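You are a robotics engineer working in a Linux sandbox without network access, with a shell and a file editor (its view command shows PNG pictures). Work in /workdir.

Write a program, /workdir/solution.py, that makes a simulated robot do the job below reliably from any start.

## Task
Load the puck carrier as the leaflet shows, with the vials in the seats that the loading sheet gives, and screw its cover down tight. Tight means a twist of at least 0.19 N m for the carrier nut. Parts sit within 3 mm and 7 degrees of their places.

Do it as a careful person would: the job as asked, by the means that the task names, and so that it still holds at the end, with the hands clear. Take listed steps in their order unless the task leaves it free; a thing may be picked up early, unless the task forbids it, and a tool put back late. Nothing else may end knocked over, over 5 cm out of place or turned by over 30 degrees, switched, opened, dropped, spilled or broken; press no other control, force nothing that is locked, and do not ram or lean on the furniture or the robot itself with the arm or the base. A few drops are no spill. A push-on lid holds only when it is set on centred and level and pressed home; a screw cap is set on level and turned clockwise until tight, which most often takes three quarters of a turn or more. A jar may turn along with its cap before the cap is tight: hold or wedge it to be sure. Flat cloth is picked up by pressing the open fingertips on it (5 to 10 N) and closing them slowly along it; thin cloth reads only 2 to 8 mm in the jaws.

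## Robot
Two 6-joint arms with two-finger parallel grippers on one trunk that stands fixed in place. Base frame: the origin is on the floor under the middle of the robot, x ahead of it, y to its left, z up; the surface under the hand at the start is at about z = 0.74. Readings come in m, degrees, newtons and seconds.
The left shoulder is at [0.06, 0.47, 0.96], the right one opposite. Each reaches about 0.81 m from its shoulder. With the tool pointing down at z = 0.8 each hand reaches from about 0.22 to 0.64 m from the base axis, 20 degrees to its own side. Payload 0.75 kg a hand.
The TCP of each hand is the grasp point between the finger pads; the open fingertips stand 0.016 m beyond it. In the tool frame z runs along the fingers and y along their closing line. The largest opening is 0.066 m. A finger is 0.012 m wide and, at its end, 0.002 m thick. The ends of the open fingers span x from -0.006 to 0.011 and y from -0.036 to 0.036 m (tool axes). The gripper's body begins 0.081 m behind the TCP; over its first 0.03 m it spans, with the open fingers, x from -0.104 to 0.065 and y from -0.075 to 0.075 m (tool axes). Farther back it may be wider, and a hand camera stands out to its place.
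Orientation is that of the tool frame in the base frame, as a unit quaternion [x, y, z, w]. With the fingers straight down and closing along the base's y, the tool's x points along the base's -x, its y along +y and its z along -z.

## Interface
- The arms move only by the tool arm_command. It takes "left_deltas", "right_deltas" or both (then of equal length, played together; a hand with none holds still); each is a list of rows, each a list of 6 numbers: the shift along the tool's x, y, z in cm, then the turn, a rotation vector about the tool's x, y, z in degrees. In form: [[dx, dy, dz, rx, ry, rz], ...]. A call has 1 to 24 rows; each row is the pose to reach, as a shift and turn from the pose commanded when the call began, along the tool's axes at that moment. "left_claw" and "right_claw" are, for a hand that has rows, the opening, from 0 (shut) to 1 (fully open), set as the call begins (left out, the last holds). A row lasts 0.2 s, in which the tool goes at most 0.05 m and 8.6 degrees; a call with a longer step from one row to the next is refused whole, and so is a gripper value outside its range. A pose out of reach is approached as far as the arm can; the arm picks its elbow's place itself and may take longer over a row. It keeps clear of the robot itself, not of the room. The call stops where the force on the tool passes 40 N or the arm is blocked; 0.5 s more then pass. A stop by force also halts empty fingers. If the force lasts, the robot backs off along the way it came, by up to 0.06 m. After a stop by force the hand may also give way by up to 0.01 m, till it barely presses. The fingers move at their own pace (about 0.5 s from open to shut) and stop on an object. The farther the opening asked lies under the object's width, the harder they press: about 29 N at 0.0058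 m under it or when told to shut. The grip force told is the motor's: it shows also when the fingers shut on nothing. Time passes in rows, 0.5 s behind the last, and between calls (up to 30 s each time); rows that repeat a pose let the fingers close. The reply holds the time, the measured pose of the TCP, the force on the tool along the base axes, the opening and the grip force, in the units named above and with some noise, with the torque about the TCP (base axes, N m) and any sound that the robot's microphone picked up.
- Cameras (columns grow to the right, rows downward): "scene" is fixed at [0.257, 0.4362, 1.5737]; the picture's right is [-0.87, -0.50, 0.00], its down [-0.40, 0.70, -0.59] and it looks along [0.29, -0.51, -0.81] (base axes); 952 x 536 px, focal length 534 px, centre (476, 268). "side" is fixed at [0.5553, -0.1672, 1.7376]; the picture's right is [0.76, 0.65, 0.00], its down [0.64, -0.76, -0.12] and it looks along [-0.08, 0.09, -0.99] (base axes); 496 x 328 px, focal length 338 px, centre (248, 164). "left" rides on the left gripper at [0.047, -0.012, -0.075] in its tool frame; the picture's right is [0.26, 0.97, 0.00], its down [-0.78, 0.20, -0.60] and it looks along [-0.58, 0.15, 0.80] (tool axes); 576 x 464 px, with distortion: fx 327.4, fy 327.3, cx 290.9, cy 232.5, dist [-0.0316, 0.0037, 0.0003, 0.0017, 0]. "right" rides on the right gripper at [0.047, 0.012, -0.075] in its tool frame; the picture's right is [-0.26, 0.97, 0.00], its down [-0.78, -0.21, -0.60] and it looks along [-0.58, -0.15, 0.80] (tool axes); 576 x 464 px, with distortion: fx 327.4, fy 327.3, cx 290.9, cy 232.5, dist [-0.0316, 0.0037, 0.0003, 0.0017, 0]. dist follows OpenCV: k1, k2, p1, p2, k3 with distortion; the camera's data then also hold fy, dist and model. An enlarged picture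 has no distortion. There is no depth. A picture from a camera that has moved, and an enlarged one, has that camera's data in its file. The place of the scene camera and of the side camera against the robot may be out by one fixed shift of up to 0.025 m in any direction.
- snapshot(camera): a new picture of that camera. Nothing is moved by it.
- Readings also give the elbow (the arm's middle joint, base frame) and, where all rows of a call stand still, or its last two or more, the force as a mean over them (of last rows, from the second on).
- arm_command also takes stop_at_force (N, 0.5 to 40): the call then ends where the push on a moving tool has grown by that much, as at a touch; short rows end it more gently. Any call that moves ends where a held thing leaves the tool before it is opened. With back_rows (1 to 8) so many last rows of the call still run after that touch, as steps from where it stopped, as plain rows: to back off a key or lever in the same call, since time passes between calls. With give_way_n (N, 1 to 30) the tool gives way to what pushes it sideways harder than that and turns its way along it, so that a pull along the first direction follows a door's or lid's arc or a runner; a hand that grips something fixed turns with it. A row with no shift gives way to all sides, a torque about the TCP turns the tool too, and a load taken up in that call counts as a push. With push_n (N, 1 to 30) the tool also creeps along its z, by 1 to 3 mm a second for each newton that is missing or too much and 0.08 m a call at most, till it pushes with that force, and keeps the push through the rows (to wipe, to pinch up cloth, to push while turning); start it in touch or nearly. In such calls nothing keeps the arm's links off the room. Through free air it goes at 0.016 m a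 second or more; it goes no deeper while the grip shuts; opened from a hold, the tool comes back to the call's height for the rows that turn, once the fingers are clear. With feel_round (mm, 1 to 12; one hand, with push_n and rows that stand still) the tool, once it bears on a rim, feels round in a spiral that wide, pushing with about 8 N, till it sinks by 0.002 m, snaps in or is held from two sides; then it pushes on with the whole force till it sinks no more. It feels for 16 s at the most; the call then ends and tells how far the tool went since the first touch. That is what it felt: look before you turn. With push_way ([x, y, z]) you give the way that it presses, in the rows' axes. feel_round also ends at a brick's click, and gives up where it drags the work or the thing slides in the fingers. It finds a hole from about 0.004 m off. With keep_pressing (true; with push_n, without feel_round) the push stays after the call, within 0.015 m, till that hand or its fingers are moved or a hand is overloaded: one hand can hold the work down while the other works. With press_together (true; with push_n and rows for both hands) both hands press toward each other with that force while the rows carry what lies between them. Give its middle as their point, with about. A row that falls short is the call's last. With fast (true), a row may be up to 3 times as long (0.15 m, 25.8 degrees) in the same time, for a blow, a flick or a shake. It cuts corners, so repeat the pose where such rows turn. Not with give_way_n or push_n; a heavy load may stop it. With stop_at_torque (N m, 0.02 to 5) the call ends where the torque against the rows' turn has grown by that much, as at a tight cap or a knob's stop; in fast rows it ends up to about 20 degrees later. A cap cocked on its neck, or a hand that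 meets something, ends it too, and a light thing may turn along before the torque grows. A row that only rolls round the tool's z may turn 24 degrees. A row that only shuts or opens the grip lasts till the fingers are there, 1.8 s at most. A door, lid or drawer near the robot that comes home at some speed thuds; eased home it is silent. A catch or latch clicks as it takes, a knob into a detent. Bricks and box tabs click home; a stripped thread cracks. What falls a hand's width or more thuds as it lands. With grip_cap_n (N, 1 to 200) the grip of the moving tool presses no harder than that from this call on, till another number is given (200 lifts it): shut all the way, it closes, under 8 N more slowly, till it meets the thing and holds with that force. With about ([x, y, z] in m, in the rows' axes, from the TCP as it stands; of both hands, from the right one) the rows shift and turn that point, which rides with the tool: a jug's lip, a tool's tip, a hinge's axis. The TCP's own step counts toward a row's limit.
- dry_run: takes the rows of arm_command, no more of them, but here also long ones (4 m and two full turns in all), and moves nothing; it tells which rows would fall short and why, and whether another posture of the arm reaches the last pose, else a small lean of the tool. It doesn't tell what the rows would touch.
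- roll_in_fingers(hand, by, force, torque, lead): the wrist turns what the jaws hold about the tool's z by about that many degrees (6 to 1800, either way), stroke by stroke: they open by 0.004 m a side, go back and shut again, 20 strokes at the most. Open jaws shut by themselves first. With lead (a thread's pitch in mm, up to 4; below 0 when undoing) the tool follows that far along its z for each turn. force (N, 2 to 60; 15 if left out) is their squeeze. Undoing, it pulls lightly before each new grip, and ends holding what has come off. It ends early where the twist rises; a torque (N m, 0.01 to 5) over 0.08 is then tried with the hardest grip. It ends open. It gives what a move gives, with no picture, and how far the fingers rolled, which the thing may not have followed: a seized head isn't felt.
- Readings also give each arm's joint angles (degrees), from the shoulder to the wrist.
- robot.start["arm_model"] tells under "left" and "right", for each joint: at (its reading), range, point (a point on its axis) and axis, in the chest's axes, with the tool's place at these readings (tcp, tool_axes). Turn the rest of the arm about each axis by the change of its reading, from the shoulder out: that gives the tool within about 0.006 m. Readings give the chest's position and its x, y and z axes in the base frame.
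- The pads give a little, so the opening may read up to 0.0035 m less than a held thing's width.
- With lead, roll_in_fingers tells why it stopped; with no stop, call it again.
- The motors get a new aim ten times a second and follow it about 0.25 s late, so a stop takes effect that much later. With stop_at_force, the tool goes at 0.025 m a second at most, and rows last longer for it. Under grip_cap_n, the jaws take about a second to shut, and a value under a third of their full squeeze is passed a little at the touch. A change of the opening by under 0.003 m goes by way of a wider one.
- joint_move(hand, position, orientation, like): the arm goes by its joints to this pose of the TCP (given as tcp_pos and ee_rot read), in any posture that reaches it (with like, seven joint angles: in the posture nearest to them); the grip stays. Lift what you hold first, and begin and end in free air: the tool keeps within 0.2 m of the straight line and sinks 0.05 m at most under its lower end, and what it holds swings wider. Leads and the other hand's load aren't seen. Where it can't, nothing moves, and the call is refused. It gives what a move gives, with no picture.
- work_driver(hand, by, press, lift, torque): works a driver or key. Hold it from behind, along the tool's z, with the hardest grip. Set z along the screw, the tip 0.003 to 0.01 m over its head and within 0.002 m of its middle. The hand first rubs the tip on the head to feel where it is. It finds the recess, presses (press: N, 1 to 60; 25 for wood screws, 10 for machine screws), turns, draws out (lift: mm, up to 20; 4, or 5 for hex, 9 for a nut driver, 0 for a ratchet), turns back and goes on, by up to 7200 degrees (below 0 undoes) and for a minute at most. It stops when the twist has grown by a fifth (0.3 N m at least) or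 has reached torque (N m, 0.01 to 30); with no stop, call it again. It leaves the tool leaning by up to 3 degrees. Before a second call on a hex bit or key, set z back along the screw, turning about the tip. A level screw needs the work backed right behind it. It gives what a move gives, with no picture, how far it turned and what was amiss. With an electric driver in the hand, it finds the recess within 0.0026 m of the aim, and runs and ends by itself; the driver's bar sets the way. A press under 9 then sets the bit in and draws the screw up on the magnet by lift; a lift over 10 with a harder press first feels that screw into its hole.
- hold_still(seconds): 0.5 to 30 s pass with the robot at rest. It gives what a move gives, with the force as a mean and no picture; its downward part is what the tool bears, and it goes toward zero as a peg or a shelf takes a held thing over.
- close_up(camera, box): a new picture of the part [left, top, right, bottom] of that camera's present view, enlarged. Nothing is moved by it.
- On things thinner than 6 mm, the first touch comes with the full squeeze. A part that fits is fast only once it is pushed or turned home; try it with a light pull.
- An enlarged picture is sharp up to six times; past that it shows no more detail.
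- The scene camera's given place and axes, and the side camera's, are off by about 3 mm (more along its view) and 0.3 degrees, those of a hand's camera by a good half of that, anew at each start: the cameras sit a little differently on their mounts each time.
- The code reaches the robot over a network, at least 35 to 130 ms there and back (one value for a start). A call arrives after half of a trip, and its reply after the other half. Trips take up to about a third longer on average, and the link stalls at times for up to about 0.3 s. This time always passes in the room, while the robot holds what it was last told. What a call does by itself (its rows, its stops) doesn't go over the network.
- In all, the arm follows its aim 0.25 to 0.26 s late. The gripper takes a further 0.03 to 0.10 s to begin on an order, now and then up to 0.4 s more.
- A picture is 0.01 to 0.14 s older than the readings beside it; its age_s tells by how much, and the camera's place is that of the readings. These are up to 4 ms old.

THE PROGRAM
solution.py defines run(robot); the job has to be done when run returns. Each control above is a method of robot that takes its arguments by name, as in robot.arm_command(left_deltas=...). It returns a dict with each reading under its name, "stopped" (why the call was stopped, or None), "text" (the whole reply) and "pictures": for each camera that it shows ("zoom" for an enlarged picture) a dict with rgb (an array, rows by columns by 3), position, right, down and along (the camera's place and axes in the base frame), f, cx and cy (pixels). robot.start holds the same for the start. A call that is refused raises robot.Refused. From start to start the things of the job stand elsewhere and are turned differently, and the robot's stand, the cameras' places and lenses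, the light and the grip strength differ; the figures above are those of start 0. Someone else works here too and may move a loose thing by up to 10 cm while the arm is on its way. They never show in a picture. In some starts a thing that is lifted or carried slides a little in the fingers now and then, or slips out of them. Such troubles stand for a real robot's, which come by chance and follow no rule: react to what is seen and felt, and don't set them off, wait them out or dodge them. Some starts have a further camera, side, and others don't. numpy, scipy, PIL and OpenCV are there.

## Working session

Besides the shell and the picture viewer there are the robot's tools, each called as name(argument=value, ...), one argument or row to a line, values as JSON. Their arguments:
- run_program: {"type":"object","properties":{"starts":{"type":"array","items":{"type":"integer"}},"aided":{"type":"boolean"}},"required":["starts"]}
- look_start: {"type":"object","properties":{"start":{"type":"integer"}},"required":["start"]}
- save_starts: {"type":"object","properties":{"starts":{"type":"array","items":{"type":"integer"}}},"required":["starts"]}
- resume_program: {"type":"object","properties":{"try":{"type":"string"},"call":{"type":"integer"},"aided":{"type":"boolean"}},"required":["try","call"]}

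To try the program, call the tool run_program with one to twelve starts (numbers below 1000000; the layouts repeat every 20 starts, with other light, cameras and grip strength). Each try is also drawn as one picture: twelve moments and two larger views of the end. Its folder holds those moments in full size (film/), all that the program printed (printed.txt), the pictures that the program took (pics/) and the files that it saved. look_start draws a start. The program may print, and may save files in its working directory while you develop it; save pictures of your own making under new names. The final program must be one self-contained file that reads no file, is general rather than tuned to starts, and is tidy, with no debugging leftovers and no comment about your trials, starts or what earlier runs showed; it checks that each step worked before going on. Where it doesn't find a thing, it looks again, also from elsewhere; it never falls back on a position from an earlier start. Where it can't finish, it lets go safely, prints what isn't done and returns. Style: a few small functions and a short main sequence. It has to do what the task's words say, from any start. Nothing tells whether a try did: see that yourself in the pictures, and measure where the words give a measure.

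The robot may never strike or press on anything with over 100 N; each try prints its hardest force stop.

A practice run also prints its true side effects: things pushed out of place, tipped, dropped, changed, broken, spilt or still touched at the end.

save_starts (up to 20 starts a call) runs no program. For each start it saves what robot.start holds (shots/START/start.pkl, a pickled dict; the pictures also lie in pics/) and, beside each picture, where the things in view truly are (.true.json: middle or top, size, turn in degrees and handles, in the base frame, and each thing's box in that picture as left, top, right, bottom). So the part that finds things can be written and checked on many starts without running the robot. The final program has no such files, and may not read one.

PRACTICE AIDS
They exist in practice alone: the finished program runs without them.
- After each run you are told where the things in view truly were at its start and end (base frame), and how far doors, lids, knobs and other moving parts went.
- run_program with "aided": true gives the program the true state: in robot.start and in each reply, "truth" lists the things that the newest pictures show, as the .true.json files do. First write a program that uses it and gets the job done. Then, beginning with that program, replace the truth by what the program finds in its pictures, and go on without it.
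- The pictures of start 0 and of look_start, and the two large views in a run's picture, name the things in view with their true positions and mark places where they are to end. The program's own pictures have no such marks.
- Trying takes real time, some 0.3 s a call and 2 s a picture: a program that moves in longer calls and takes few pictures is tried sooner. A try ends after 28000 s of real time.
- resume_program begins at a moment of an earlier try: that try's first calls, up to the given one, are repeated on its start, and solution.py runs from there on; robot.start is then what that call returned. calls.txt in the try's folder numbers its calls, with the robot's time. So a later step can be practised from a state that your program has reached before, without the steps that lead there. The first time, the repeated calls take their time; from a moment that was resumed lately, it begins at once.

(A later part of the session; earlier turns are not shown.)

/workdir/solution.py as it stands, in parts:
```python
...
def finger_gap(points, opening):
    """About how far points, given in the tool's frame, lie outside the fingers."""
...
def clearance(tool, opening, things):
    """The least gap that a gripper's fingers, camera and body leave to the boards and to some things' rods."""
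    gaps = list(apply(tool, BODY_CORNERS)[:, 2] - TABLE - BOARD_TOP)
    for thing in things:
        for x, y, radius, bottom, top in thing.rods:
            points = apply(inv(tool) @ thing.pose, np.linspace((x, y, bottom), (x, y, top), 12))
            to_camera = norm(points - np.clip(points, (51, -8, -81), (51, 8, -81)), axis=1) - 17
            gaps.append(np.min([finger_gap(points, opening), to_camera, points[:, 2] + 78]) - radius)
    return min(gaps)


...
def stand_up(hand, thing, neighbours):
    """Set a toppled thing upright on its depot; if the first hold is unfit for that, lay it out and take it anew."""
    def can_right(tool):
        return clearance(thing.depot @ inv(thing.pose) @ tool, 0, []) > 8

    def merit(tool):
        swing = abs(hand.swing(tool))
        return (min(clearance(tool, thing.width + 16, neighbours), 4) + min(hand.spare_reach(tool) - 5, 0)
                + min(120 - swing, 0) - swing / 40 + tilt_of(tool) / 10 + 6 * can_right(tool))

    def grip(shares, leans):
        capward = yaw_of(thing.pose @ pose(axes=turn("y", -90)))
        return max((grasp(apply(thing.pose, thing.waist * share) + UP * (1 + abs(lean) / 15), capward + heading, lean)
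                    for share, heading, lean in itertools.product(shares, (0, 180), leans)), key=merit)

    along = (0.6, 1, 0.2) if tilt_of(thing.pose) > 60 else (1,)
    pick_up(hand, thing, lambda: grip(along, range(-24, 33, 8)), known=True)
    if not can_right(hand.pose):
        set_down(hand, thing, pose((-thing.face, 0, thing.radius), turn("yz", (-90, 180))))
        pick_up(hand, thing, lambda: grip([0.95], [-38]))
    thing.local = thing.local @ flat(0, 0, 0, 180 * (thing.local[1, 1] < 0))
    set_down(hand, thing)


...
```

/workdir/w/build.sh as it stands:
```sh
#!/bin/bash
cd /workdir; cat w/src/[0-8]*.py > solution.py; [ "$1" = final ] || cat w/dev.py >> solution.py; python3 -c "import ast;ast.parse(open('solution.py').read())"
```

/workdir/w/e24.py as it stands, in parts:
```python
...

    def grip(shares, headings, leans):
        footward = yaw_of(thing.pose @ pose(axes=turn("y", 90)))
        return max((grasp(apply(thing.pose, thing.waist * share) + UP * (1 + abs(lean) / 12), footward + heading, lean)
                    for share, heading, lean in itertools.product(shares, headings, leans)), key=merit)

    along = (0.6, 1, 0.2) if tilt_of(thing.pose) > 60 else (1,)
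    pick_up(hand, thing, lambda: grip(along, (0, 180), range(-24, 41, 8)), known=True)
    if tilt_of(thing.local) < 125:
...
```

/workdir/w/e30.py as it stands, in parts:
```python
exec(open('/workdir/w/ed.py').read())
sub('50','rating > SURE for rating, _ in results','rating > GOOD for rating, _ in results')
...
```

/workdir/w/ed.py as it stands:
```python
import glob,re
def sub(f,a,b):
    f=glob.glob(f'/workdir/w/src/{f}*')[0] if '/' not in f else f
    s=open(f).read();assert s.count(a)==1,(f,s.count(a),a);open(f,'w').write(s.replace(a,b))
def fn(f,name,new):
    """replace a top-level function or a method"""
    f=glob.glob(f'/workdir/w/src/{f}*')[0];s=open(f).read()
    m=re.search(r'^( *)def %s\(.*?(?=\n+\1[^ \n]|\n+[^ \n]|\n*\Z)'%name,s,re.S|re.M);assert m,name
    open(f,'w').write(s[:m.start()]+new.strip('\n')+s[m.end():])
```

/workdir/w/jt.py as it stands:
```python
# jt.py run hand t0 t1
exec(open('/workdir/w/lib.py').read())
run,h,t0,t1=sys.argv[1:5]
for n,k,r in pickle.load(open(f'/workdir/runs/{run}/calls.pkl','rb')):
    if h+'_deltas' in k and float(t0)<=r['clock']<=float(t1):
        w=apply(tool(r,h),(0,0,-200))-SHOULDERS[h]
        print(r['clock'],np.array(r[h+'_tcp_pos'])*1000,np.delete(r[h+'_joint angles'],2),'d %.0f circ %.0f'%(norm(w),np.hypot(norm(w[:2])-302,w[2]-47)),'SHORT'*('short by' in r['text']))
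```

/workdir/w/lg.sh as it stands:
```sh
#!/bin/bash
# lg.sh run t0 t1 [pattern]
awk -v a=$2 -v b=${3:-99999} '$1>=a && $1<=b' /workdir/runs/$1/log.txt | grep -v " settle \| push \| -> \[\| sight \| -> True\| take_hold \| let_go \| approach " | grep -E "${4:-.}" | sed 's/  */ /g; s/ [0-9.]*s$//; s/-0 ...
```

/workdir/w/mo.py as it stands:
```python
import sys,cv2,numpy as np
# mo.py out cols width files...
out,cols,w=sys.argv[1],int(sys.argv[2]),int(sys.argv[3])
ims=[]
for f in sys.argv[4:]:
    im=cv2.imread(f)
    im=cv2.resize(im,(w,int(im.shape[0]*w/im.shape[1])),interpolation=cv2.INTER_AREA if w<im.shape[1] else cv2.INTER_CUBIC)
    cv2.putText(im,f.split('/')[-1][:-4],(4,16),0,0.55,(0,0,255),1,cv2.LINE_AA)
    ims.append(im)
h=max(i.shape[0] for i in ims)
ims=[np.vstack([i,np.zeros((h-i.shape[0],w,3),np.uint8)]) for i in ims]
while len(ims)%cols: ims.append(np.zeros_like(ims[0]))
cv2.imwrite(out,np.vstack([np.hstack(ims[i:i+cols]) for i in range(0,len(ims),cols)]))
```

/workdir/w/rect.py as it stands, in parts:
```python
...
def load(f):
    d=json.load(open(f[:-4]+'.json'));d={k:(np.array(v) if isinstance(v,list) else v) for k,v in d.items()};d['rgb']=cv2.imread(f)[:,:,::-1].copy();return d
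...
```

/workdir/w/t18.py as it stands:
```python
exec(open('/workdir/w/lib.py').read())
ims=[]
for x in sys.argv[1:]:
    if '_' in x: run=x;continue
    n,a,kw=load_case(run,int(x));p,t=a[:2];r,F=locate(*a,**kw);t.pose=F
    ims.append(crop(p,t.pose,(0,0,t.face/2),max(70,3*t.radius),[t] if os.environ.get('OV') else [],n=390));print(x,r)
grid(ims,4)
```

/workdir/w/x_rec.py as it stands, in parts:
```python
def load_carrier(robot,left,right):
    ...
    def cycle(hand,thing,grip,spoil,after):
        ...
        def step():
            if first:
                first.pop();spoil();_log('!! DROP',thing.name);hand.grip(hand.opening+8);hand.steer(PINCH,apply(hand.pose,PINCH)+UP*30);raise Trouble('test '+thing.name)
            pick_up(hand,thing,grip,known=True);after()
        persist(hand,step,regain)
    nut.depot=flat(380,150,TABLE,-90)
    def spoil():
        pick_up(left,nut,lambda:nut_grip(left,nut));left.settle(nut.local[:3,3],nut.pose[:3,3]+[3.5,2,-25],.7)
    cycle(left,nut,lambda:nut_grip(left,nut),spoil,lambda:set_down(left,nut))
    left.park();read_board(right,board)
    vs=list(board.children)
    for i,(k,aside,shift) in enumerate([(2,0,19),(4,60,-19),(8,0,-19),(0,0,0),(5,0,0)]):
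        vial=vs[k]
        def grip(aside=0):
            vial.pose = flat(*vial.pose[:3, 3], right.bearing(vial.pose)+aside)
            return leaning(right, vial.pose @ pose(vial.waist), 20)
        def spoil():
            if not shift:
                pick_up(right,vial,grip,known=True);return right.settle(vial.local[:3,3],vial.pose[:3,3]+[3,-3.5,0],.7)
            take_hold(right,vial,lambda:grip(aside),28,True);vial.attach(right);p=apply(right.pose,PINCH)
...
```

```bash
cd /workdir && python3 w/jt.py 024_start5 right 205 253 | cut -c1-170 | tail -22; W=120 w/lg.sh 024_start5 228 230; echo; W=120 w/lg.sh 024_start3 503 534;  python3 w/jt.py 024_start3 right 512 524 | cut -c1-170 | head -5; python3 - <<'EOF'
import pickle
s=pickle.load(open('/workdir/shots/0/start.pkl','rb'))
m=s['arm_model']['right']
print([j['range'] for j in (m['joints'] if 'joints' in m else m) if isinstance(j,dict)])
EOF
```

```text
223.4 [ 467.3 -267.7  777.5] [  9.8  34.7 113.5  79.1  41.4  40.9] d 380 circ 117 
224.3 [ 467.4 -268.   777.4] [  9.7  34.7 113.6  79.8  41.5  40.2] d 380 circ 117 
225.1 [ 467.3 -268.1  777.4] [  9.7  34.7 113.7  79.9  41.5  40.1] d 379 circ 117 
226.1 [ 463.3 -267.2  776.8] [  9.8  34.7 114.1  79.8  41.8  39.9] d 377 circ 116 
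228.9 [ 468.3 -270.1  812.1] [  9.9  29.  113.6  71.6  42.1  51.2] d 380 circ 93 
232.7 [ 431.2 -286.6  889.4] [ 10.1  56.7  59.6  45.  125.2  84.3] d 553 circ 259 SHORT
233.5 [ 431.5 -286.7  888.4] [ 10.1  57.1  59.2  45.  125.6  84.5] d 554 circ 260 SHORT
235.1 [ 431.6 -286.6  888.4] [ 10.1  57.1  59.2  45.  125.6  84.5] d 554 circ 260 
236.7 [ 431.6 -286.5  888.3] [ 10.2  57.1  59.2  45.  125.6  84.5] d 554 circ 260 
237.7 [ 431.7 -286.4  888.2] [ 10.2  57.2  59.1  45.  125.6  84.5] d 554 circ 260 SHORT
238.5 [ 431.1 -286.7  888. ] [ 10.2  57.2  59.3  45.  125.6  84.5] d 554 circ 260 SHORT
240.1 [ 431.  -286.7  887.9] [ 10.2  57.2  59.4  45.  125.6  84.5] d 554 circ 260 
241.7 [ 430.9 -286.8  887.8] [ 10.2  57.2  59.4  45.  125.6  84.5] d 553 circ 260 
242.5 [ 430.9 -286.8  887.8] [ 10.2  57.2  59.4  45.  125.6  84.5] d 553 circ 260 
243.5 [ 429.7 -287.   886.3] [ 10.2  57.2  59.8  44.9 125.4  84.5] d 552 circ 260 SHORT
244.3 [ 429.4 -287.2  886. ] [ 10.2  57.2  59.9  44.9 125.4  84.5] d 552 circ 260 SHORT
245.9 [ 429.4 -287.3  886.1] [ 10.2  57.1  60.   44.9 125.4  84.5] d 552 circ 260 
247.5 [ 429.3 -287.4  886.2] [ 10.2  57.1  60.   44.9 125.4  84.5] d 552 circ 260 
248.5 [ 428.2 -287.9  885.2] [ 10.1  57.1  60.3  44.7 125.4  84.3] d 551 circ 259 SHORT
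249.3 [ 428.1 -288.2  885. ] [ 10.1  57.1  60.3  44.6 125.4  84.3] d 551 circ 259 SHORT
250.9 [ 428.  -288.4  885.2] [ 10.1  57.1  60.4  44.6 125.4  84.3] d 551 circ 259 
252.5 [ 428.1 -288.7  885.3] [ 10.1  57.   60.4  44.6 125.4  84.3] d 551 circ 259 
 228.9 steer [0 0 40] left [-4.2 3.3 3.7] F [1.8 -1 -1.6] w 10.3 pl 32 72 41
 228.9 set_down right black vial
 228.9 move right [468.3 -270.1 885 82.1 142] [383.8 -313.3 885 78.2 46.5] [465.1 -243.4 805.6 78.2 46.5]

 503.9 claw call#387 28 -> 27.9 0.1
 503.9 move right [496.1 -289.3 786.9 95 142]
 505.7 steer [-0.4 -0.5 -7.2] left [0.5 0.3 -0.2] F [0 -0.1 2.7] w 27.9 pl 24 68 46
 506.6 steer [0.5 0.3 -9.2] left [-1.2 0.2 -0.5] F [-2.2 -0.8 2.5] w 27.9 pl 24 68 43
 507.8 steer [-1.2 0.2 -7.5] left [0.7 0.3 -1.6] F [0 -1.6 3.5] w 27.8 pl 24 68 37
 508.6 steer [0.7 0.3 -1.6] left [-0.2 -0.1 -1.4] F [-5.5 -3.1 6.3] w 27.7 pl 24 68 37
 509.6 claw call#393 0 -> 9.8 33.3
 512.4 steer [0 0 40] left [1.7 -0.1 4.4] F [2.5 1.2 -1.8] w 10.4 pl 24 68 35
 512.4 set_down right yellow vial
 512.4 move right [494.6 -274.3 800.7 96.8 46]
 514.5 TEXT arm_command None ['right hand out of reach, approached as far as the arm can: row 8 (row 8: joint 2 at its e
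 515.3 TEXT arm_command None ['right hand out of reach, approached as far as the arm can: row 1 (row 1: joint 2 at its e
 516.9 steer [-7.7 25.9 -4] left [0 -0.6 -1.4] F [3.7 0.8 -1] w 10.4 pl 24 68 29
 517.7 steer [0 -0.6 -4] left [-0.4 -0.5 -1.7] F [-0.3 -0.2 1.6] w 10.4 pl 24 68 29
 518.5 steer [-0.4 -0.5 -4] left [-0.1 0 1.3] F [-0.3 0.2 0.5] w 10.4 pl 24 68 29
 519.2 steer [-0.1 0 -4] left [1.9 -0.1 1.3] F [2.2 0.8 0] w 10.4 pl 24 68 32
 520 TEXT arm_command None ['right hand out of reach, approached as far as the arm can: row 1 (row 1: joint 2 at its end
 520 steer [1.9 -0.1 -4] left [1.9 -0.1 -3.9] F [2.1 0.3 0.1] w 10.4 pl 24 68 32
 520.8 steer [1.9 -0.1 -4] left [0.9 0 -2.8] F [1.2 0.9 0.9] w 10.4 pl 24 68 32
 521.6 TEXT arm_command None ['right hand out of reach, approached as far as the arm can: row 1 (row 1: joint 2 at its e
 521.6 steer [0.9 0 -4] left [1 0.2 -3.6] F [1 1.1 -0.1] w 10.4 pl 24 68 32
 522.3 steer [1 0.2 -4] left [1.3 0.5 -2.3] F [-0.7 0.1 1.3] w 10.4 pl 24 68 32
 523.1 TEXT arm_command None ['right hand out of reach, approached as far as the arm can: row 1 (row 1: joint 2 at its e
 523.1 steer [1.3 0.5 -4] left [1.3 0.5 -3.9] F [-1.8 0.3 0.2] w 10.4 pl 24 68 32
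 523.9 steer [1.3 0.5 -4] left [2.4 -0.2 2.4] F [2.7 0.1 -0.9] w 10.4 pl 24 68 32
 524.6 TEXT arm_command None ['right hand out of reach, approached as far as the arm can: row 1 (row 1: joint 2 at its e
 524.6 steer [2.4 -0.2 -4] left [2.5 -0.1 -3.8] F [3.2 0.5 0.2] w 10.4 pl 24 68 32
 525.4 TEXT arm_command None ['right hand out of reach, approached as far as the arm can: row 1 (row 1: joint 2 at its e
 525.4 steer [2.5 -0.1 -4] left [3.6 0.2 -2] F [3.1 0.5 -0.9] w 10.4 pl 24 68 32
 527.1 claw call#410 26.4 -> 26.3 0.1
 529.5 steer [0 0 45] left [-2.9 -0.5 -9.9] F [4 0.5 -1] w 26.3 pl 24 68 32
 530.5 claw call#412 66 -> 66.2 0.1
 530.5 pick_up right yellow vial 
 530.5 move right [482.4 -264.9 885 97.4 126.3] [495.1 -286.1 885 -157.1 160] [495.1 -286.1 823.5 -157.1 160]
512.4 [ 495.4 -288.8  801. ] [ 7.8 38.6 92.4 44.3 59.4 64. ] d 460 circ 165 
514.5 [ 497.5 -288.3  809.7] [ 10.9  69.9  35.1  32.8 117.6  79.8] d 593 circ 300 SHORT
515.3 [ 497.1 -288.9  809.4] [ 10.9  70.6  34.   32.9 118.6  80.1] d 594 circ 302 SHORT
516.9 [ 489.4 -262.4  806.8] [ 13.6  70.5  34.9  34.3 116.8  82.1] d 593 circ 301 
517.7 [ 489.7 -262.5  804.4] [ 13.6  70.4  35.2  34.  116.3  81.7] d 593 circ 302 
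[]
```

```bash
cd /workdir && cat > w/e31.py <<'EOF'
exec(open('/workdir/w/ed.py').read())
sub('60','''            gaps.append(np.min([finger_gap(points, opening), to_camera, points[:, 2] + 78]) - radius)''','''            to_body = np.maximum(points[:, 2] + 78, norm(points[:, :2], axis=1) - 130)
            gaps.append(np.min([finger_gap(points, opening), to_camera, to_body]) - radius)''')
sub('70','def grip(shares, leans):','def grip(shares, headings, leans):')
sub('70','product(shares, (0, 180), leans)','product(shares, headings, leans)')
sub('70','grip(along, range','grip(along, (0, 180), range')
sub('70','grip([0.95], [-38])','grip([0.95], [0], [-38])')
EOF
python3 w/e31.py; W=130 w/lg.sh 024_start3 34 53 | head -24;  W=130 w/lg.sh 024_start3 276 292 | tail -12; python3 - <<'EOF'
s=open('/workdir/w/x_rec.py').read()
s=s.replace("    cycle(left,nut","    0 and cycle(left,nut").replace("[(2,0,19),(4,60,-19),(8,0,-19),(0,0,0),(5,0,0)]","[(0,0,0),(7,0,0),(2,0,0)]")
open('/workdir/w/x_rec2.py','w').write(s)
EOF
w/build.sh; cat w/x_rec2.py >> solution.py
```

```text
 34.1 locate c17 P11 nut (20, 6) r=0.46 [541.3 224.1 750.7 -27 0] d [-0.5 -0.7 0.8 0 0 0]
 35.3 claw call#19 41 -> 41 0.1
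 35.3 move left [542.7 223.4 792.7 152.9 180]
 37.1 steer [-0.4 -1.1 -7.6] left [0 0 -0.6] F [1.4 -0.4 2] w 41 pl 30 72 41
 38 steer [0 0 -9.6] left [-0.1 0.4 -0.5] F [1.9 -0.4 1] w 41 pl 30 72 41
 39 steer [-0.1 0.4 -7.5] left [-0.3 -1.1 0.2] F [0.9 -0.6 0.3] w 41 pl 28 72 41
 39.8 steer [-0.3 -1.1 0] left [-0.1 -1.3 0.5] F [-3.3 2.3 0.9] w 41 pl 28 72 41
 40.6 steer [-0.1 -1.3 0] left [-0.9 0.8 0.1] F [-4.1 1.6 1.2] w 41 pl 28 72 41
 41.3 steer [-0.9 0.8 0] left [-0.4 0.8 0.1] F [4.5 -3.2 0.3] w 41 pl 29 72 38
 42.3 claw call#27 0 -> 23.4 32.6
 45.1 steer [0 0 40] left [0.8 -0.5 2.9] F [0.6 -0.6 -2] w 23.4 pl 29 72 38
 46.7 steer [3.5 2 -25] left [0 1.7 -1.8] F [-3.9 1.6 -0.3] w 23.4 pl 29 72 38
 47.5 steer [0 1.7 -1.8] left [-1.8 1.5 -1.4] F [-1.4 0.9 0] w 23.4 pl 29 72 38
 48.2 steer [-1.8 1.5 -1.4] left [1.6 -1.4 1.7] F [3.5 -1.8 -1.5] w 23.4 pl 29 71 32
 49.2 steer [1.6 -1.4 1.7] left [1.7 -1.5 1.5] F [-2.4 0.9 -0.9] w 23.4 pl 30 71 34
 49.9 steer [1.7 -1.5 1.5] left [-1.3 0.9 -2] F [-3.3 2.7 -0.1] w 23.4 pl 30 71 34
 50.7 steer [-1.3 0.9 -2] left [-1.8 0.9 -1.5] F [2.3 -2 -0.1] w 23.4 pl 30 71 36
 51.5 steer [-1.8 0.9 -1.5] left [0.6 -1.6 0.9] F [4.2 -1.9 -0.9] w 23.4 pl 30 71 36
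 52.2 steer [0.6 -1.6 0] left [-0.1 -0.9 -0.2] F [-3.9 3 0.6] w 23.4 pl 30 73 39
 52.2 !! DROP nut
 277 move right [572.8 -374.5 803 -102.8 180]
 278.8 steer [-1.2 0.4 -8.4] left [0 -0.4 -1] F [0.5 -0.3 1.4] w 27.4 pl 27 66 41
 279.7 steer [0 -0.4 -10] left [0 -0.6 0.7] F [1 -0.3 1.8] w 27.4 pl 27 66 41
 280.7 steer [0 -0.6 -6.3] left [-0.1 -0.8 -0.3] F [0.7 0.7 2] w 27.4 pl 27 66 41
 281.6 claw call#214 0 -> 10.5 33
 284.4 steer [0 0 40] left [-0.4 -0.1 3.7] F [-0.7 1.3 -1.3] w 10.5 pl 27 66 41
 284.4 set_down right blue vial
 284.4 move right [574.3 -373.5 885 -102.4 178.2] [495.3 -276.4 885 -79.1 132.7] [495.3 -276.4 816.1 -79.1 132.7]
 289.2 TEXT arm_command stopped in row 2 (right hand): the held thing left the tool; the commanded pose is now the measured one ['
 289.2 !! Trouble('the right arm was stopped: stopped in row 2 (right hand): the held thing left the tool; the commanded pose is n
 289.2 draw_back right
 290.2 claw call#218 7 -> 6.2 0
```

run_program(
  starts=[2,5],
  aided=true,
)

```text
start 2: the program ran to its end; ended at 436 s after 308 calls; force stops 0; side effects: none; picture: runs/025_start2/film.png
truly, at the start (base frame, m): puck carrier middle [0.534, -0.035, 0.779], turned -110.0 degrees; orange vial puck middle [0.486, 0.158, 0.763], turned 99.0 degrees; teal vial puck middle [0.455, 0.274, 0.763], turned -69.0 degrees; red sample vial middle [0.635, -0.286, 0.763], turned 87.0 degrees; yellow sample vial middle [0.589, -0.208, 0.763], turned 87.0 degrees; blue sample vial middle [0.581, -0.36, 0.763], turned 87.0 degrees; green sample vial middle [0.639, -0.211, 0.763], turned 87.0 degrees; black sample vial middle [0.585, -0.284, 0.763], turned 87.0 degrees; green sample vial middle [0.583, -0.322, 0.763], turned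 87.0 degrees; blue sample vial middle [0.631, -0.362, 0.763], turned 87.0 degrees; red sample vial middle [0.587, -0.246, 0.763], turned 87.0 degrees; yellow sample vial middle [0.633, -0.324, 0.763], turned 87.0 degrees; carrier cover middle [0.595, 0.249, 0.763], turned -75.0 degrees; carrier nut middle [0.524, 0.23, 0.76], turned 105.0 degrees; vial board middle [0.55, -0.282, 0.746], turned -93.0 degrees; purple sample vial middle [0.637, -0.248, 0.763], turned 87.0 degrees
truly, at the end (base frame, m): puck carrier middle [0.534, -0.035, 0.779], turned -110.0 degrees; orange vial puck middle [0.486, 0.158, 0.763], turned 99.0 degrees; teal vial puck middle [0.455, 0.274, 0.763], turned -69.0 degrees; red sample vial middle [0.487, -0.303, 0.758], turned -21.0 degrees; yellow sample vial middle [0.328, -0.195, 0.76], turned 69.0 degrees; blue sample vial middle [0.58, -0.361, 0.763], turned 87.0 degrees; green sample vial middle [0.638, -0.212, 0.763], turned 87.0 degrees; black sample vial middle [0.584, -0.285, 0.763], turned 87.0 degrees; green sample vial middle [0.582, -0.323, 0.763], turned 87.0 degrees; blue sample vial middle [0.63, -0.363, 0.763], turned 87.0 degrees; red sample vial middle [0.586, -0.247, 0.763], turned 87.0 degrees; yellow sample vial middle [0.632, -0.325, 0.763], turned 87.0 degrees; carrier cover middle [0.595, 0.249, 0.763], turned -75.0 degrees; carrier nut middle [0.524, 0.23, 0.76], turned 105.0 degrees; puck board middle [0.529, 0.231, 0.75], turned -75.0 degrees; vial board middle [0.549, -0.283, 0.746], turned -93.0 degrees
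Trouble: test yellow vial.
Trouble: test red vial.
Trouble: the fingers missed the red vial.
Trouble: the fingers missed the red vial.
Trouble: the fingers missed the red vial.
Trouble: the fingers missed the red vial.
Trouble: the fingers missed the red vial.
Trouble: the fingers missed the red vial.
Trouble: the right arm does not get where it is sent.
Giving up, since a step fails again and again. Not done: pucks, vials, cover, nut.

start 5: the program ran to its end; ended at 295 s after 211 calls; force stops 0; side effects: none; picture: runs/025_start5/film.png
truly, at the start (base frame, m): puck carrier middle [0.528, -0.019, 0.779], turned -88.0 degrees; orange vial puck middle [0.478, 0.156, 0.763], turned 79.0 degrees; teal vial puck middle [0.488, 0.276, 0.763], turned -89.0 degrees; red sample vial middle [0.588, -0.274, 0.763], turned 81.0 degrees; yellow sample vial middle [0.55, -0.191, 0.763], turned 81.0 degrees; blue sample vial middle [0.527, -0.341, 0.763], turned 81.0 degrees; green sample vial middle [0.6, -0.199, 0.763], turned 81.0 degrees; black sample vial middle [0.539, -0.266, 0.763], turned 81.0 degrees; green sample vial middle [0.533, -0.304, 0.763], turned 81.0 degrees; blue sample vial middle [0.576, -0.349, 0.763], turned 81.0 degrees; red sample vial middle [0.544, -0.229, 0.763], turned 81.0 degrees; yellow sample vial middle [0.582, -0.311, 0.763], turned 81.0 degrees; carrier cover middle [0.611, 0.205, 0.763], turned -95.0 degrees; carrier nut middle [0.538, 0.211, 0.76], turned 85.0 degrees; puck board middle [0.543, 0.211, 0.75], turned -95.0 degrees; vial board middle [0.504, -0.261, 0.746], turned -99.0 degrees
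truly, at the end (base frame, m): puck carrier middle [0.528, -0.019, 0.779], turned -88.0 degrees; orange vial puck middle [0.478, 0.156, 0.763], turned 79.0 degrees; teal vial puck middle [0.488, 0.276, 0.763], turned -89.0 degrees; red sample vial middle [0.323, -0.231, 0.76], turned 125.0 degrees; yellow sample vial middle [0.467, -0.245, 0.758], turned 167.0 degrees; blue sample vial middle [0.527, -0.341, 0.763], turned 81.0 degrees; green sample vial middle [0.6, -0.199, 0.763], turned 81.0 degrees; black sample vial middle [0.32, -0.272, 0.76], turned 127.0 degrees; green sample vial middle [0.533, -0.304, 0.763], turned 81.0 degrees; blue sample vial middle [0.576, -0.349, 0.763], turned 81.0 degrees; red sample vial middle [0.544, -0.229, 0.763], turned 81.0 degrees; yellow sample vial middle [0.325, -0.19, 0.76], turned 127.0 degrees; carrier cover middle [0.611, 0.205, 0.763], turned -95.0 degrees; carrier nut middle [0.538, 0.211, 0.76], turned 85.0 degrees; vial board middle [0.504, -0.261, 0.746], turned -99.0 degrees; puck board middle [0.543, 0.211, 0.75], turned -95.0 degrees
Trouble: test yellow vial.
Trouble: test red vial.
Trouble: test black vial.
The carrier is loaded and its nut is tight.
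```

```bash
cd /workdir; W=105 w/lg.sh 025_start5 15 175 'locate.*(vial|nut) \(|!!|set_down|stand_up' | sed 's/ d \[.*//; s/locate //' | awk '!(/r=0\.[012]/ && /180/)' | head -24; echo;  W=105 w/lg.sh 025_start2 15 330 'locate.*(vial|nut) \(|!!|set_down|stand_up' | sed 's/ d \[.*//; s/locate //' | awk '!(/r=0\.[012]/ && /180/)' | head -40
```

```text
 50 !! DROP yellow vial
 66 c24 P17 yellow vial (120, 180) r=0.56 [562.9 -198.3 745.9 28 0]
 66 c25 P17 yellow vial (30, 180) r=0.69 [591.6 -190.5 737.5 12 32.6]
 66 c26 P17 yellow vial (120, 180) r=0.44 [601.2 -183 758.4 22.6 86.8]
 66 stand_up right yellow vial (vial board,red vial,black vial,green vial,blue vial,green vial,purple via
 76.7 c27 P18 yellow vial (30, 6) r=0.67 [572.4 -197 752.6 14.5 21.8]
 77.8 c28 P19 yellow vial (30, 6) r=0.72 [575.1 -197.6 749.4 20.5 22.6]
 88.2 set_down right yellow vial
 109.9 c29 P20 yellow vial (20, 6) r=0.23 [462.1 -249.1 743.7 28.3 0]
 112.1 c30 P21 yellow vial (40, 12) r=0.32 [426.3 -225 745.9 28.3 0]
 115.5 c32 P23 yellow vial (130, 180) r=0.47 [580 -308.8 739 28.3 0.1]
 119.4 c33 P24 yellow vial (40, 12) r=0.62 [589.3 -313.8 735.9 28.3 0]
 122.2 c34 P25 yellow vial (20, 6) r=0.60 [587.2 -322.5 743.6 16.4 0]
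 123.2 c35 P26 yellow vial (20, 6) r=0.62 [587.7 -323.3 742.7 15.6 0]
 131.9 set_down right yellow vial
 162.8 !! DROP red vial

 56.8 !! DROP yellow vial
 70.1 c24 P16 yellow vial (30, 180) r=0.63 [590.9 -196.2 741.2 -10.9 34]
 70.1 c25 P16 yellow vial (120, 180) r=0.64 [592.7 -216.3 755.2 -58.2 83.7]
 70.1 stand_up right yellow vial (vial board,red vial,black vial,green vial,blue vial,green vial,purple v
 77.9 c26 P17 yellow vial (20, 6) r=0.62 [590.5 -216.9 759.7 -63.9 85.6]
 87.5 c27 P18 yellow vial (20, 6) r=0.74 [590.2 -215.3 756.6 -58 85.4]
 88.7 c28 P19 yellow vial (20, 6) r=0.75 [590.3 -215.4 756.5 -62.8 86.6]
 103.6 set_down right yellow vial [-32 0 6 180 90]
 123.9 c29 P20 yellow vial (40, 12) r=0.49 [504.2 -314.1 754.5 -92.4 89.4]
 128.8 c30 P21 yellow vial (20, 6) r=0.64 [499.5 -311.9 753.6 -95 87.2]
 137.3 set_down right yellow vial
 157.2 c31 P22 yellow vial (20, 6) r=0.58 [505.1 -280.9 749.4 22.9 0]
 158.2 c32 P23 yellow vial (20, 6) r=0.59 [505.2 -280.8 749.8 23 0]
 166.8 set_down right yellow vial
 197.4 !! DROP red vial
 209.9 c38 P27 red vial (30, 180) r=0.58 [632.9 -281.3 747.4 -6.8 44.9]
 209.9 c39 P27 red vial (120, 180) r=0.73 [641.9 -291.7 755.3 -36.5 87.5]
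 209.9 stand_up right red vial (vial board,red vial,black vial,green vial,blue vial,green vial,purple via
 216.5 c40 P28 red vial (20, 6) r=0.72 [639.1 -290.6 756.1 -31.5 86.4]
 217.7 c41 P29 red vial (20, 6) r=0.71 [639 -290.7 756.5 -37 86.9]
 221.7 !! Trouble('the fingers missed the red vial')
 239.6 c47 P33 red vial (30, 180) r=0.60 [629 -277.9 741.2 -1.6 39.9]
 239.6 c48 P33 red vial (120, 180) r=0.72 [641.1 -293.7 754.6 -39.1 89]
 239.6 stand_up right red vial (vial board,red vial,black vial,green vial,blue vial,green vial,purple via
 246.2 c49 P34 red vial (20, 6) r=0.71 [639 -290.6 756.4 -33.7 86.7]
 251.4 !! Trouble('the fingers missed the red vial')
 264.1 c53 P36 red vial (30, 180) r=0.60 [626.4 -281.9 740.8 1.8 39.1]
 264.1 c54 P36 red vial (120, 180) r=0.65 [638.1 -297.5 754.8 -32.5 87.7]
 264.1 stand_up right red vial (vial board,red vial,black vial,green vial,blue vial,green vial,purple via
 270.9 c55 P37 red vial (20, 6) r=0.60 [635.9 -295.4 756.5 -28 87.2]
 276.6 !! Trouble('the fingers missed the red vial')
 290.4 c58 P39 red vial (120, 180) r=0.34 [586.8 -286.7 765 -28 0]
 290.4 c59 P39 red vial (30, 180) r=0.51 [606.9 -263.1 732.2 106 34.9]
 290.4 c60 P39 red vial (120, 180) r=0.64 [638.1 -298.7 754.9 -36.4 88.3]
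 290.4 stand_up right red vial (vial board,red vial,black vial,green vial,blue vial,green vial,purple via
 300.7 c61 P40 red vial (20, 6) r=0.62 [635.8 -295.9 756.3 -41.1 86.7]
 301.9 c62 P41 red vial (20, 6) r=0.61 [635.5 -296.3 756.8 -35.4 87.6]
 307.5 !! Trouble('the fingers missed the red vial')
 321.4 c65 P43 red vial (120, 180) r=0.31 [584.7 -286.5 767.6 -35.4 0]
 321.4 c66 P43 red vial (30, 180) r=0.51 [608.1 -261.2 731 105.5 37]
```

```bash
cd /workdir && W=130 w/lg.sh 025_start2 217 222 | head; W=130 w/lg.sh 025_start2 246 252 | head; W=110 w/lg.sh 025_start5 78 108 'steer|claw|move'; OV=1 python3 w/t18.py 025_start5 24 25 28 025_start2 41 2>&1 | tail -1
```

```text
 217.7 locate c41 P29 red vial (20, 6) r=0.71 [639 -290.7 756.5 -37 86.9] d [0.4 -0.1 0.1 -0.6 -0.5 -0.4]
 219 claw call#165 28 -> 28.8 0.1
 219 move right [623.4 -278.7 792.2 142.3 172]
 221 steer [-1.5 -1.6 -13] left [-7 1.5 -12.1] F [0.3 0.7 14.2] w 28.1 pl 33 72 42
 221.7 !! Trouble('the fingers missed the red vial')
 221.7 draw_back right
 246.2 locate c49 P34 red vial (20, 6) r=0.71 [639 -290.6 756.4 -33.7 86.7] d [1.7 1.2 3.5 -0.2 2.3 0.2]
 247.5 claw call#185 28 -> 28.7 2.2
 247.5 move right [623.3 -278.7 792.2 142.8 172]
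 249.5 steer [-0.6 -5.7 -12.4] left [-2.4 -5.5 -7.6] F [3.9 6.1 8.2] w 28.8 pl 32 72 42
 250.5 steer [-2.4 -5.5 -7.6] left [-1.9 -4.7 -6.9] F [6.6 7.8 10.3] w 28.8 pl 32 72 42
 251.4 !! Trouble('the fingers missed the red vial')
 251.4 draw_back right
 79.2 claw call#52 28 -> 27.4 0.1
 79.2 move right [564 -198.7 813.9 -174.1 180]
 81 steer [1.5 0 -6.9] left [-3.3 -0.9 -2.5] F [-3.7 -2.4 0.4] w 27.4 pl 27 72 36
 81.8 steer [-3.3 -0.9 -2.5] left [0.7 1 2.2] F [4.9 1.6 -0.1] w 27.4 pl 28 74 34
 82.8 steer [0.7 1 -6.8] left [-0.5 -0.8 -2.4] F [0.1 0.9 0.5] w 27.4 pl 28 74 34
 83.8 steer [-0.5 -0.8 -9.4] left [-1 -1 -0.7] F [0.5 0.2 0.6] w 27.4 pl 28 74 34
 84.6 steer [-1 -1 -0.7] left [-0.2 -0.3 0.5] F [0.5 1.1 0.7] w 27.4 pl 28 74 34
 85.6 claw call#59 0 -> 10.5 20.9
 88.2 steer [0 0 40] left [-1.8 1.2 4.3] F [0.9 0.3 -0.9] w 10.5 pl 28 74 34
 88.2 move right [564.9 -200.2 885 -174.5 177.9] [463.4 -250.4 885 -114.7 156.6] [463.4 -250.4 823.4 -114.7 15
 93.2 steer [-6.7 3.5 -4] left [1.9 -0.5 1] F [2 0.7 -0.7] w 10.5 pl 24 74 29
 94 steer [1.9 -0.5 -4] left [1.5 -0.5 0] F [0.1 0 0.4] w 10.5 pl 25 74 29
 94.8 steer [1.5 -0.5 -4] left [1.4 0.1 2.3] F [-1.9 -1.4 0.1] w 10.5 pl 25 74 32
 95.7 steer [1.4 0.1 -4] left [-1.6 0.6 -0.6] F [-2.9 -2.8 0.2] w 10.5 pl 25 74 32
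 96.5 steer [-1.6 0.6 -4] left [-0.9 0.4 -0.9] F [1.2 0.1 0.8] w 10.5 pl 25 74 34
 97.3 steer [-0.9 0.4 -4] left [0.8 0.2 1.2] F [0.5 0.3 0.4] w 10.5 pl 25 74 34
 98.3 steer [0.8 0.2 -4] left [0.3 -0.1 -0.4] F [-2.6 -1.7 0] w 10.5 pl 25 74 34
 99.3 steer [0.3 -0.1 -4] left [-0.9 -0.7 0] F [-3.3 -1.2 1.2] w 10.5 pl 25 74 34
 100.1 steer [-0.9 -0.7 -4] left [-0.8 -0.9 -0.9] F [1.2 1.7 -0.1] w 10.5 pl 25 74 36
 100.9 steer [-0.8 -0.9 -4] left [0.2 0 0.2] F [0.4 0.5 0] w 10.5 pl 25 74 36
 101.7 steer [0.2 0 -4] left [0 -0.4 0.5] F [0.6 0.2 0.4] w 10.5 pl 25 74 36
 102.5 steer [0 -0.4 -4] left [-0.2 0 -2.4] F [-0.5 -0.1 4.6] w 10.5 pl 25 74 36
 104.3 claw call#75 26.5 -> 26.7 0.1
 106.5 steer [0 0 45] left [-1.8 -1.1 0.7] F [0.5 0.4 -1.7] w 26.7 pl 25 74 36
 107.5 claw call#77 66 -> 66.2 0.1
 107.5 move right [459.9 -254.6 826.6 -151.7 160]
41 0.7074582125636658
```

View /workdir/w/a.png

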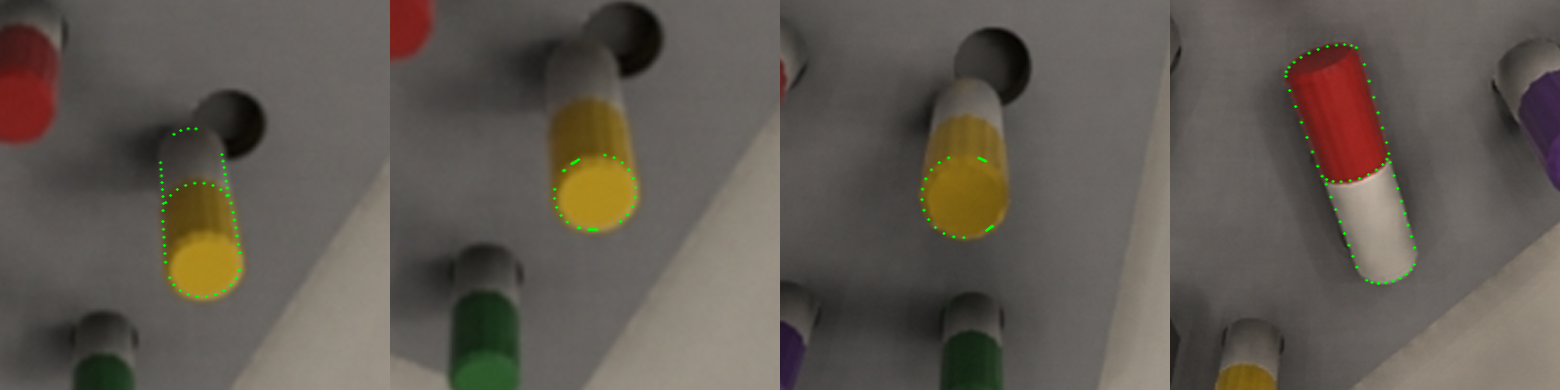

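```bash
cd /workdir && ls runs/025_start2/film; python3 w/jt.py 025_start2 right 216 222 | cut -c1-120;  python3 w/mo.py w/a.png 2 800 runs/025_start2/ov/029.jpg $(ls runs/025_start2/film/0[678]*)
```

```text
00_0s.png
01_28s.png
02_45s.png
03_67s.png
04_95s.png
05_124s.png
06_150s.png
07_186s.png
08_232s.png
09_290s.png
10_352s.png
11_436s.png
216.5 [ 628.2 -282.3  808.4] [19.5 57.6 44.7 -3.8 72.  56.5] d 580 circ 276 
217.7 [ 625.5 -277.9  799.3] [20.2 58.2 45.2 -4.5 71.2 58.9] d 579 circ 276 
219.0 [ 623.3 -276.6  798.3] [20.4 58.3 45.3 -4.5 71.5 59. ] d 579 circ 276 
219.8 [ 624.8 -277.1  798.2] [20.3 59.  44.  -4.4 72.4 59. ] d 581 circ 278 
221.0 [ 630.1 -280.3  797.3] [19.8 58.4 45.3 -4.5 69.9 59. ] d 579 circ 277 
221.7 [ 630.3 -280.7  797.7] [19.7 59.8 42.4 -4.4 72.6 59. ] d 583 circ 281 
```

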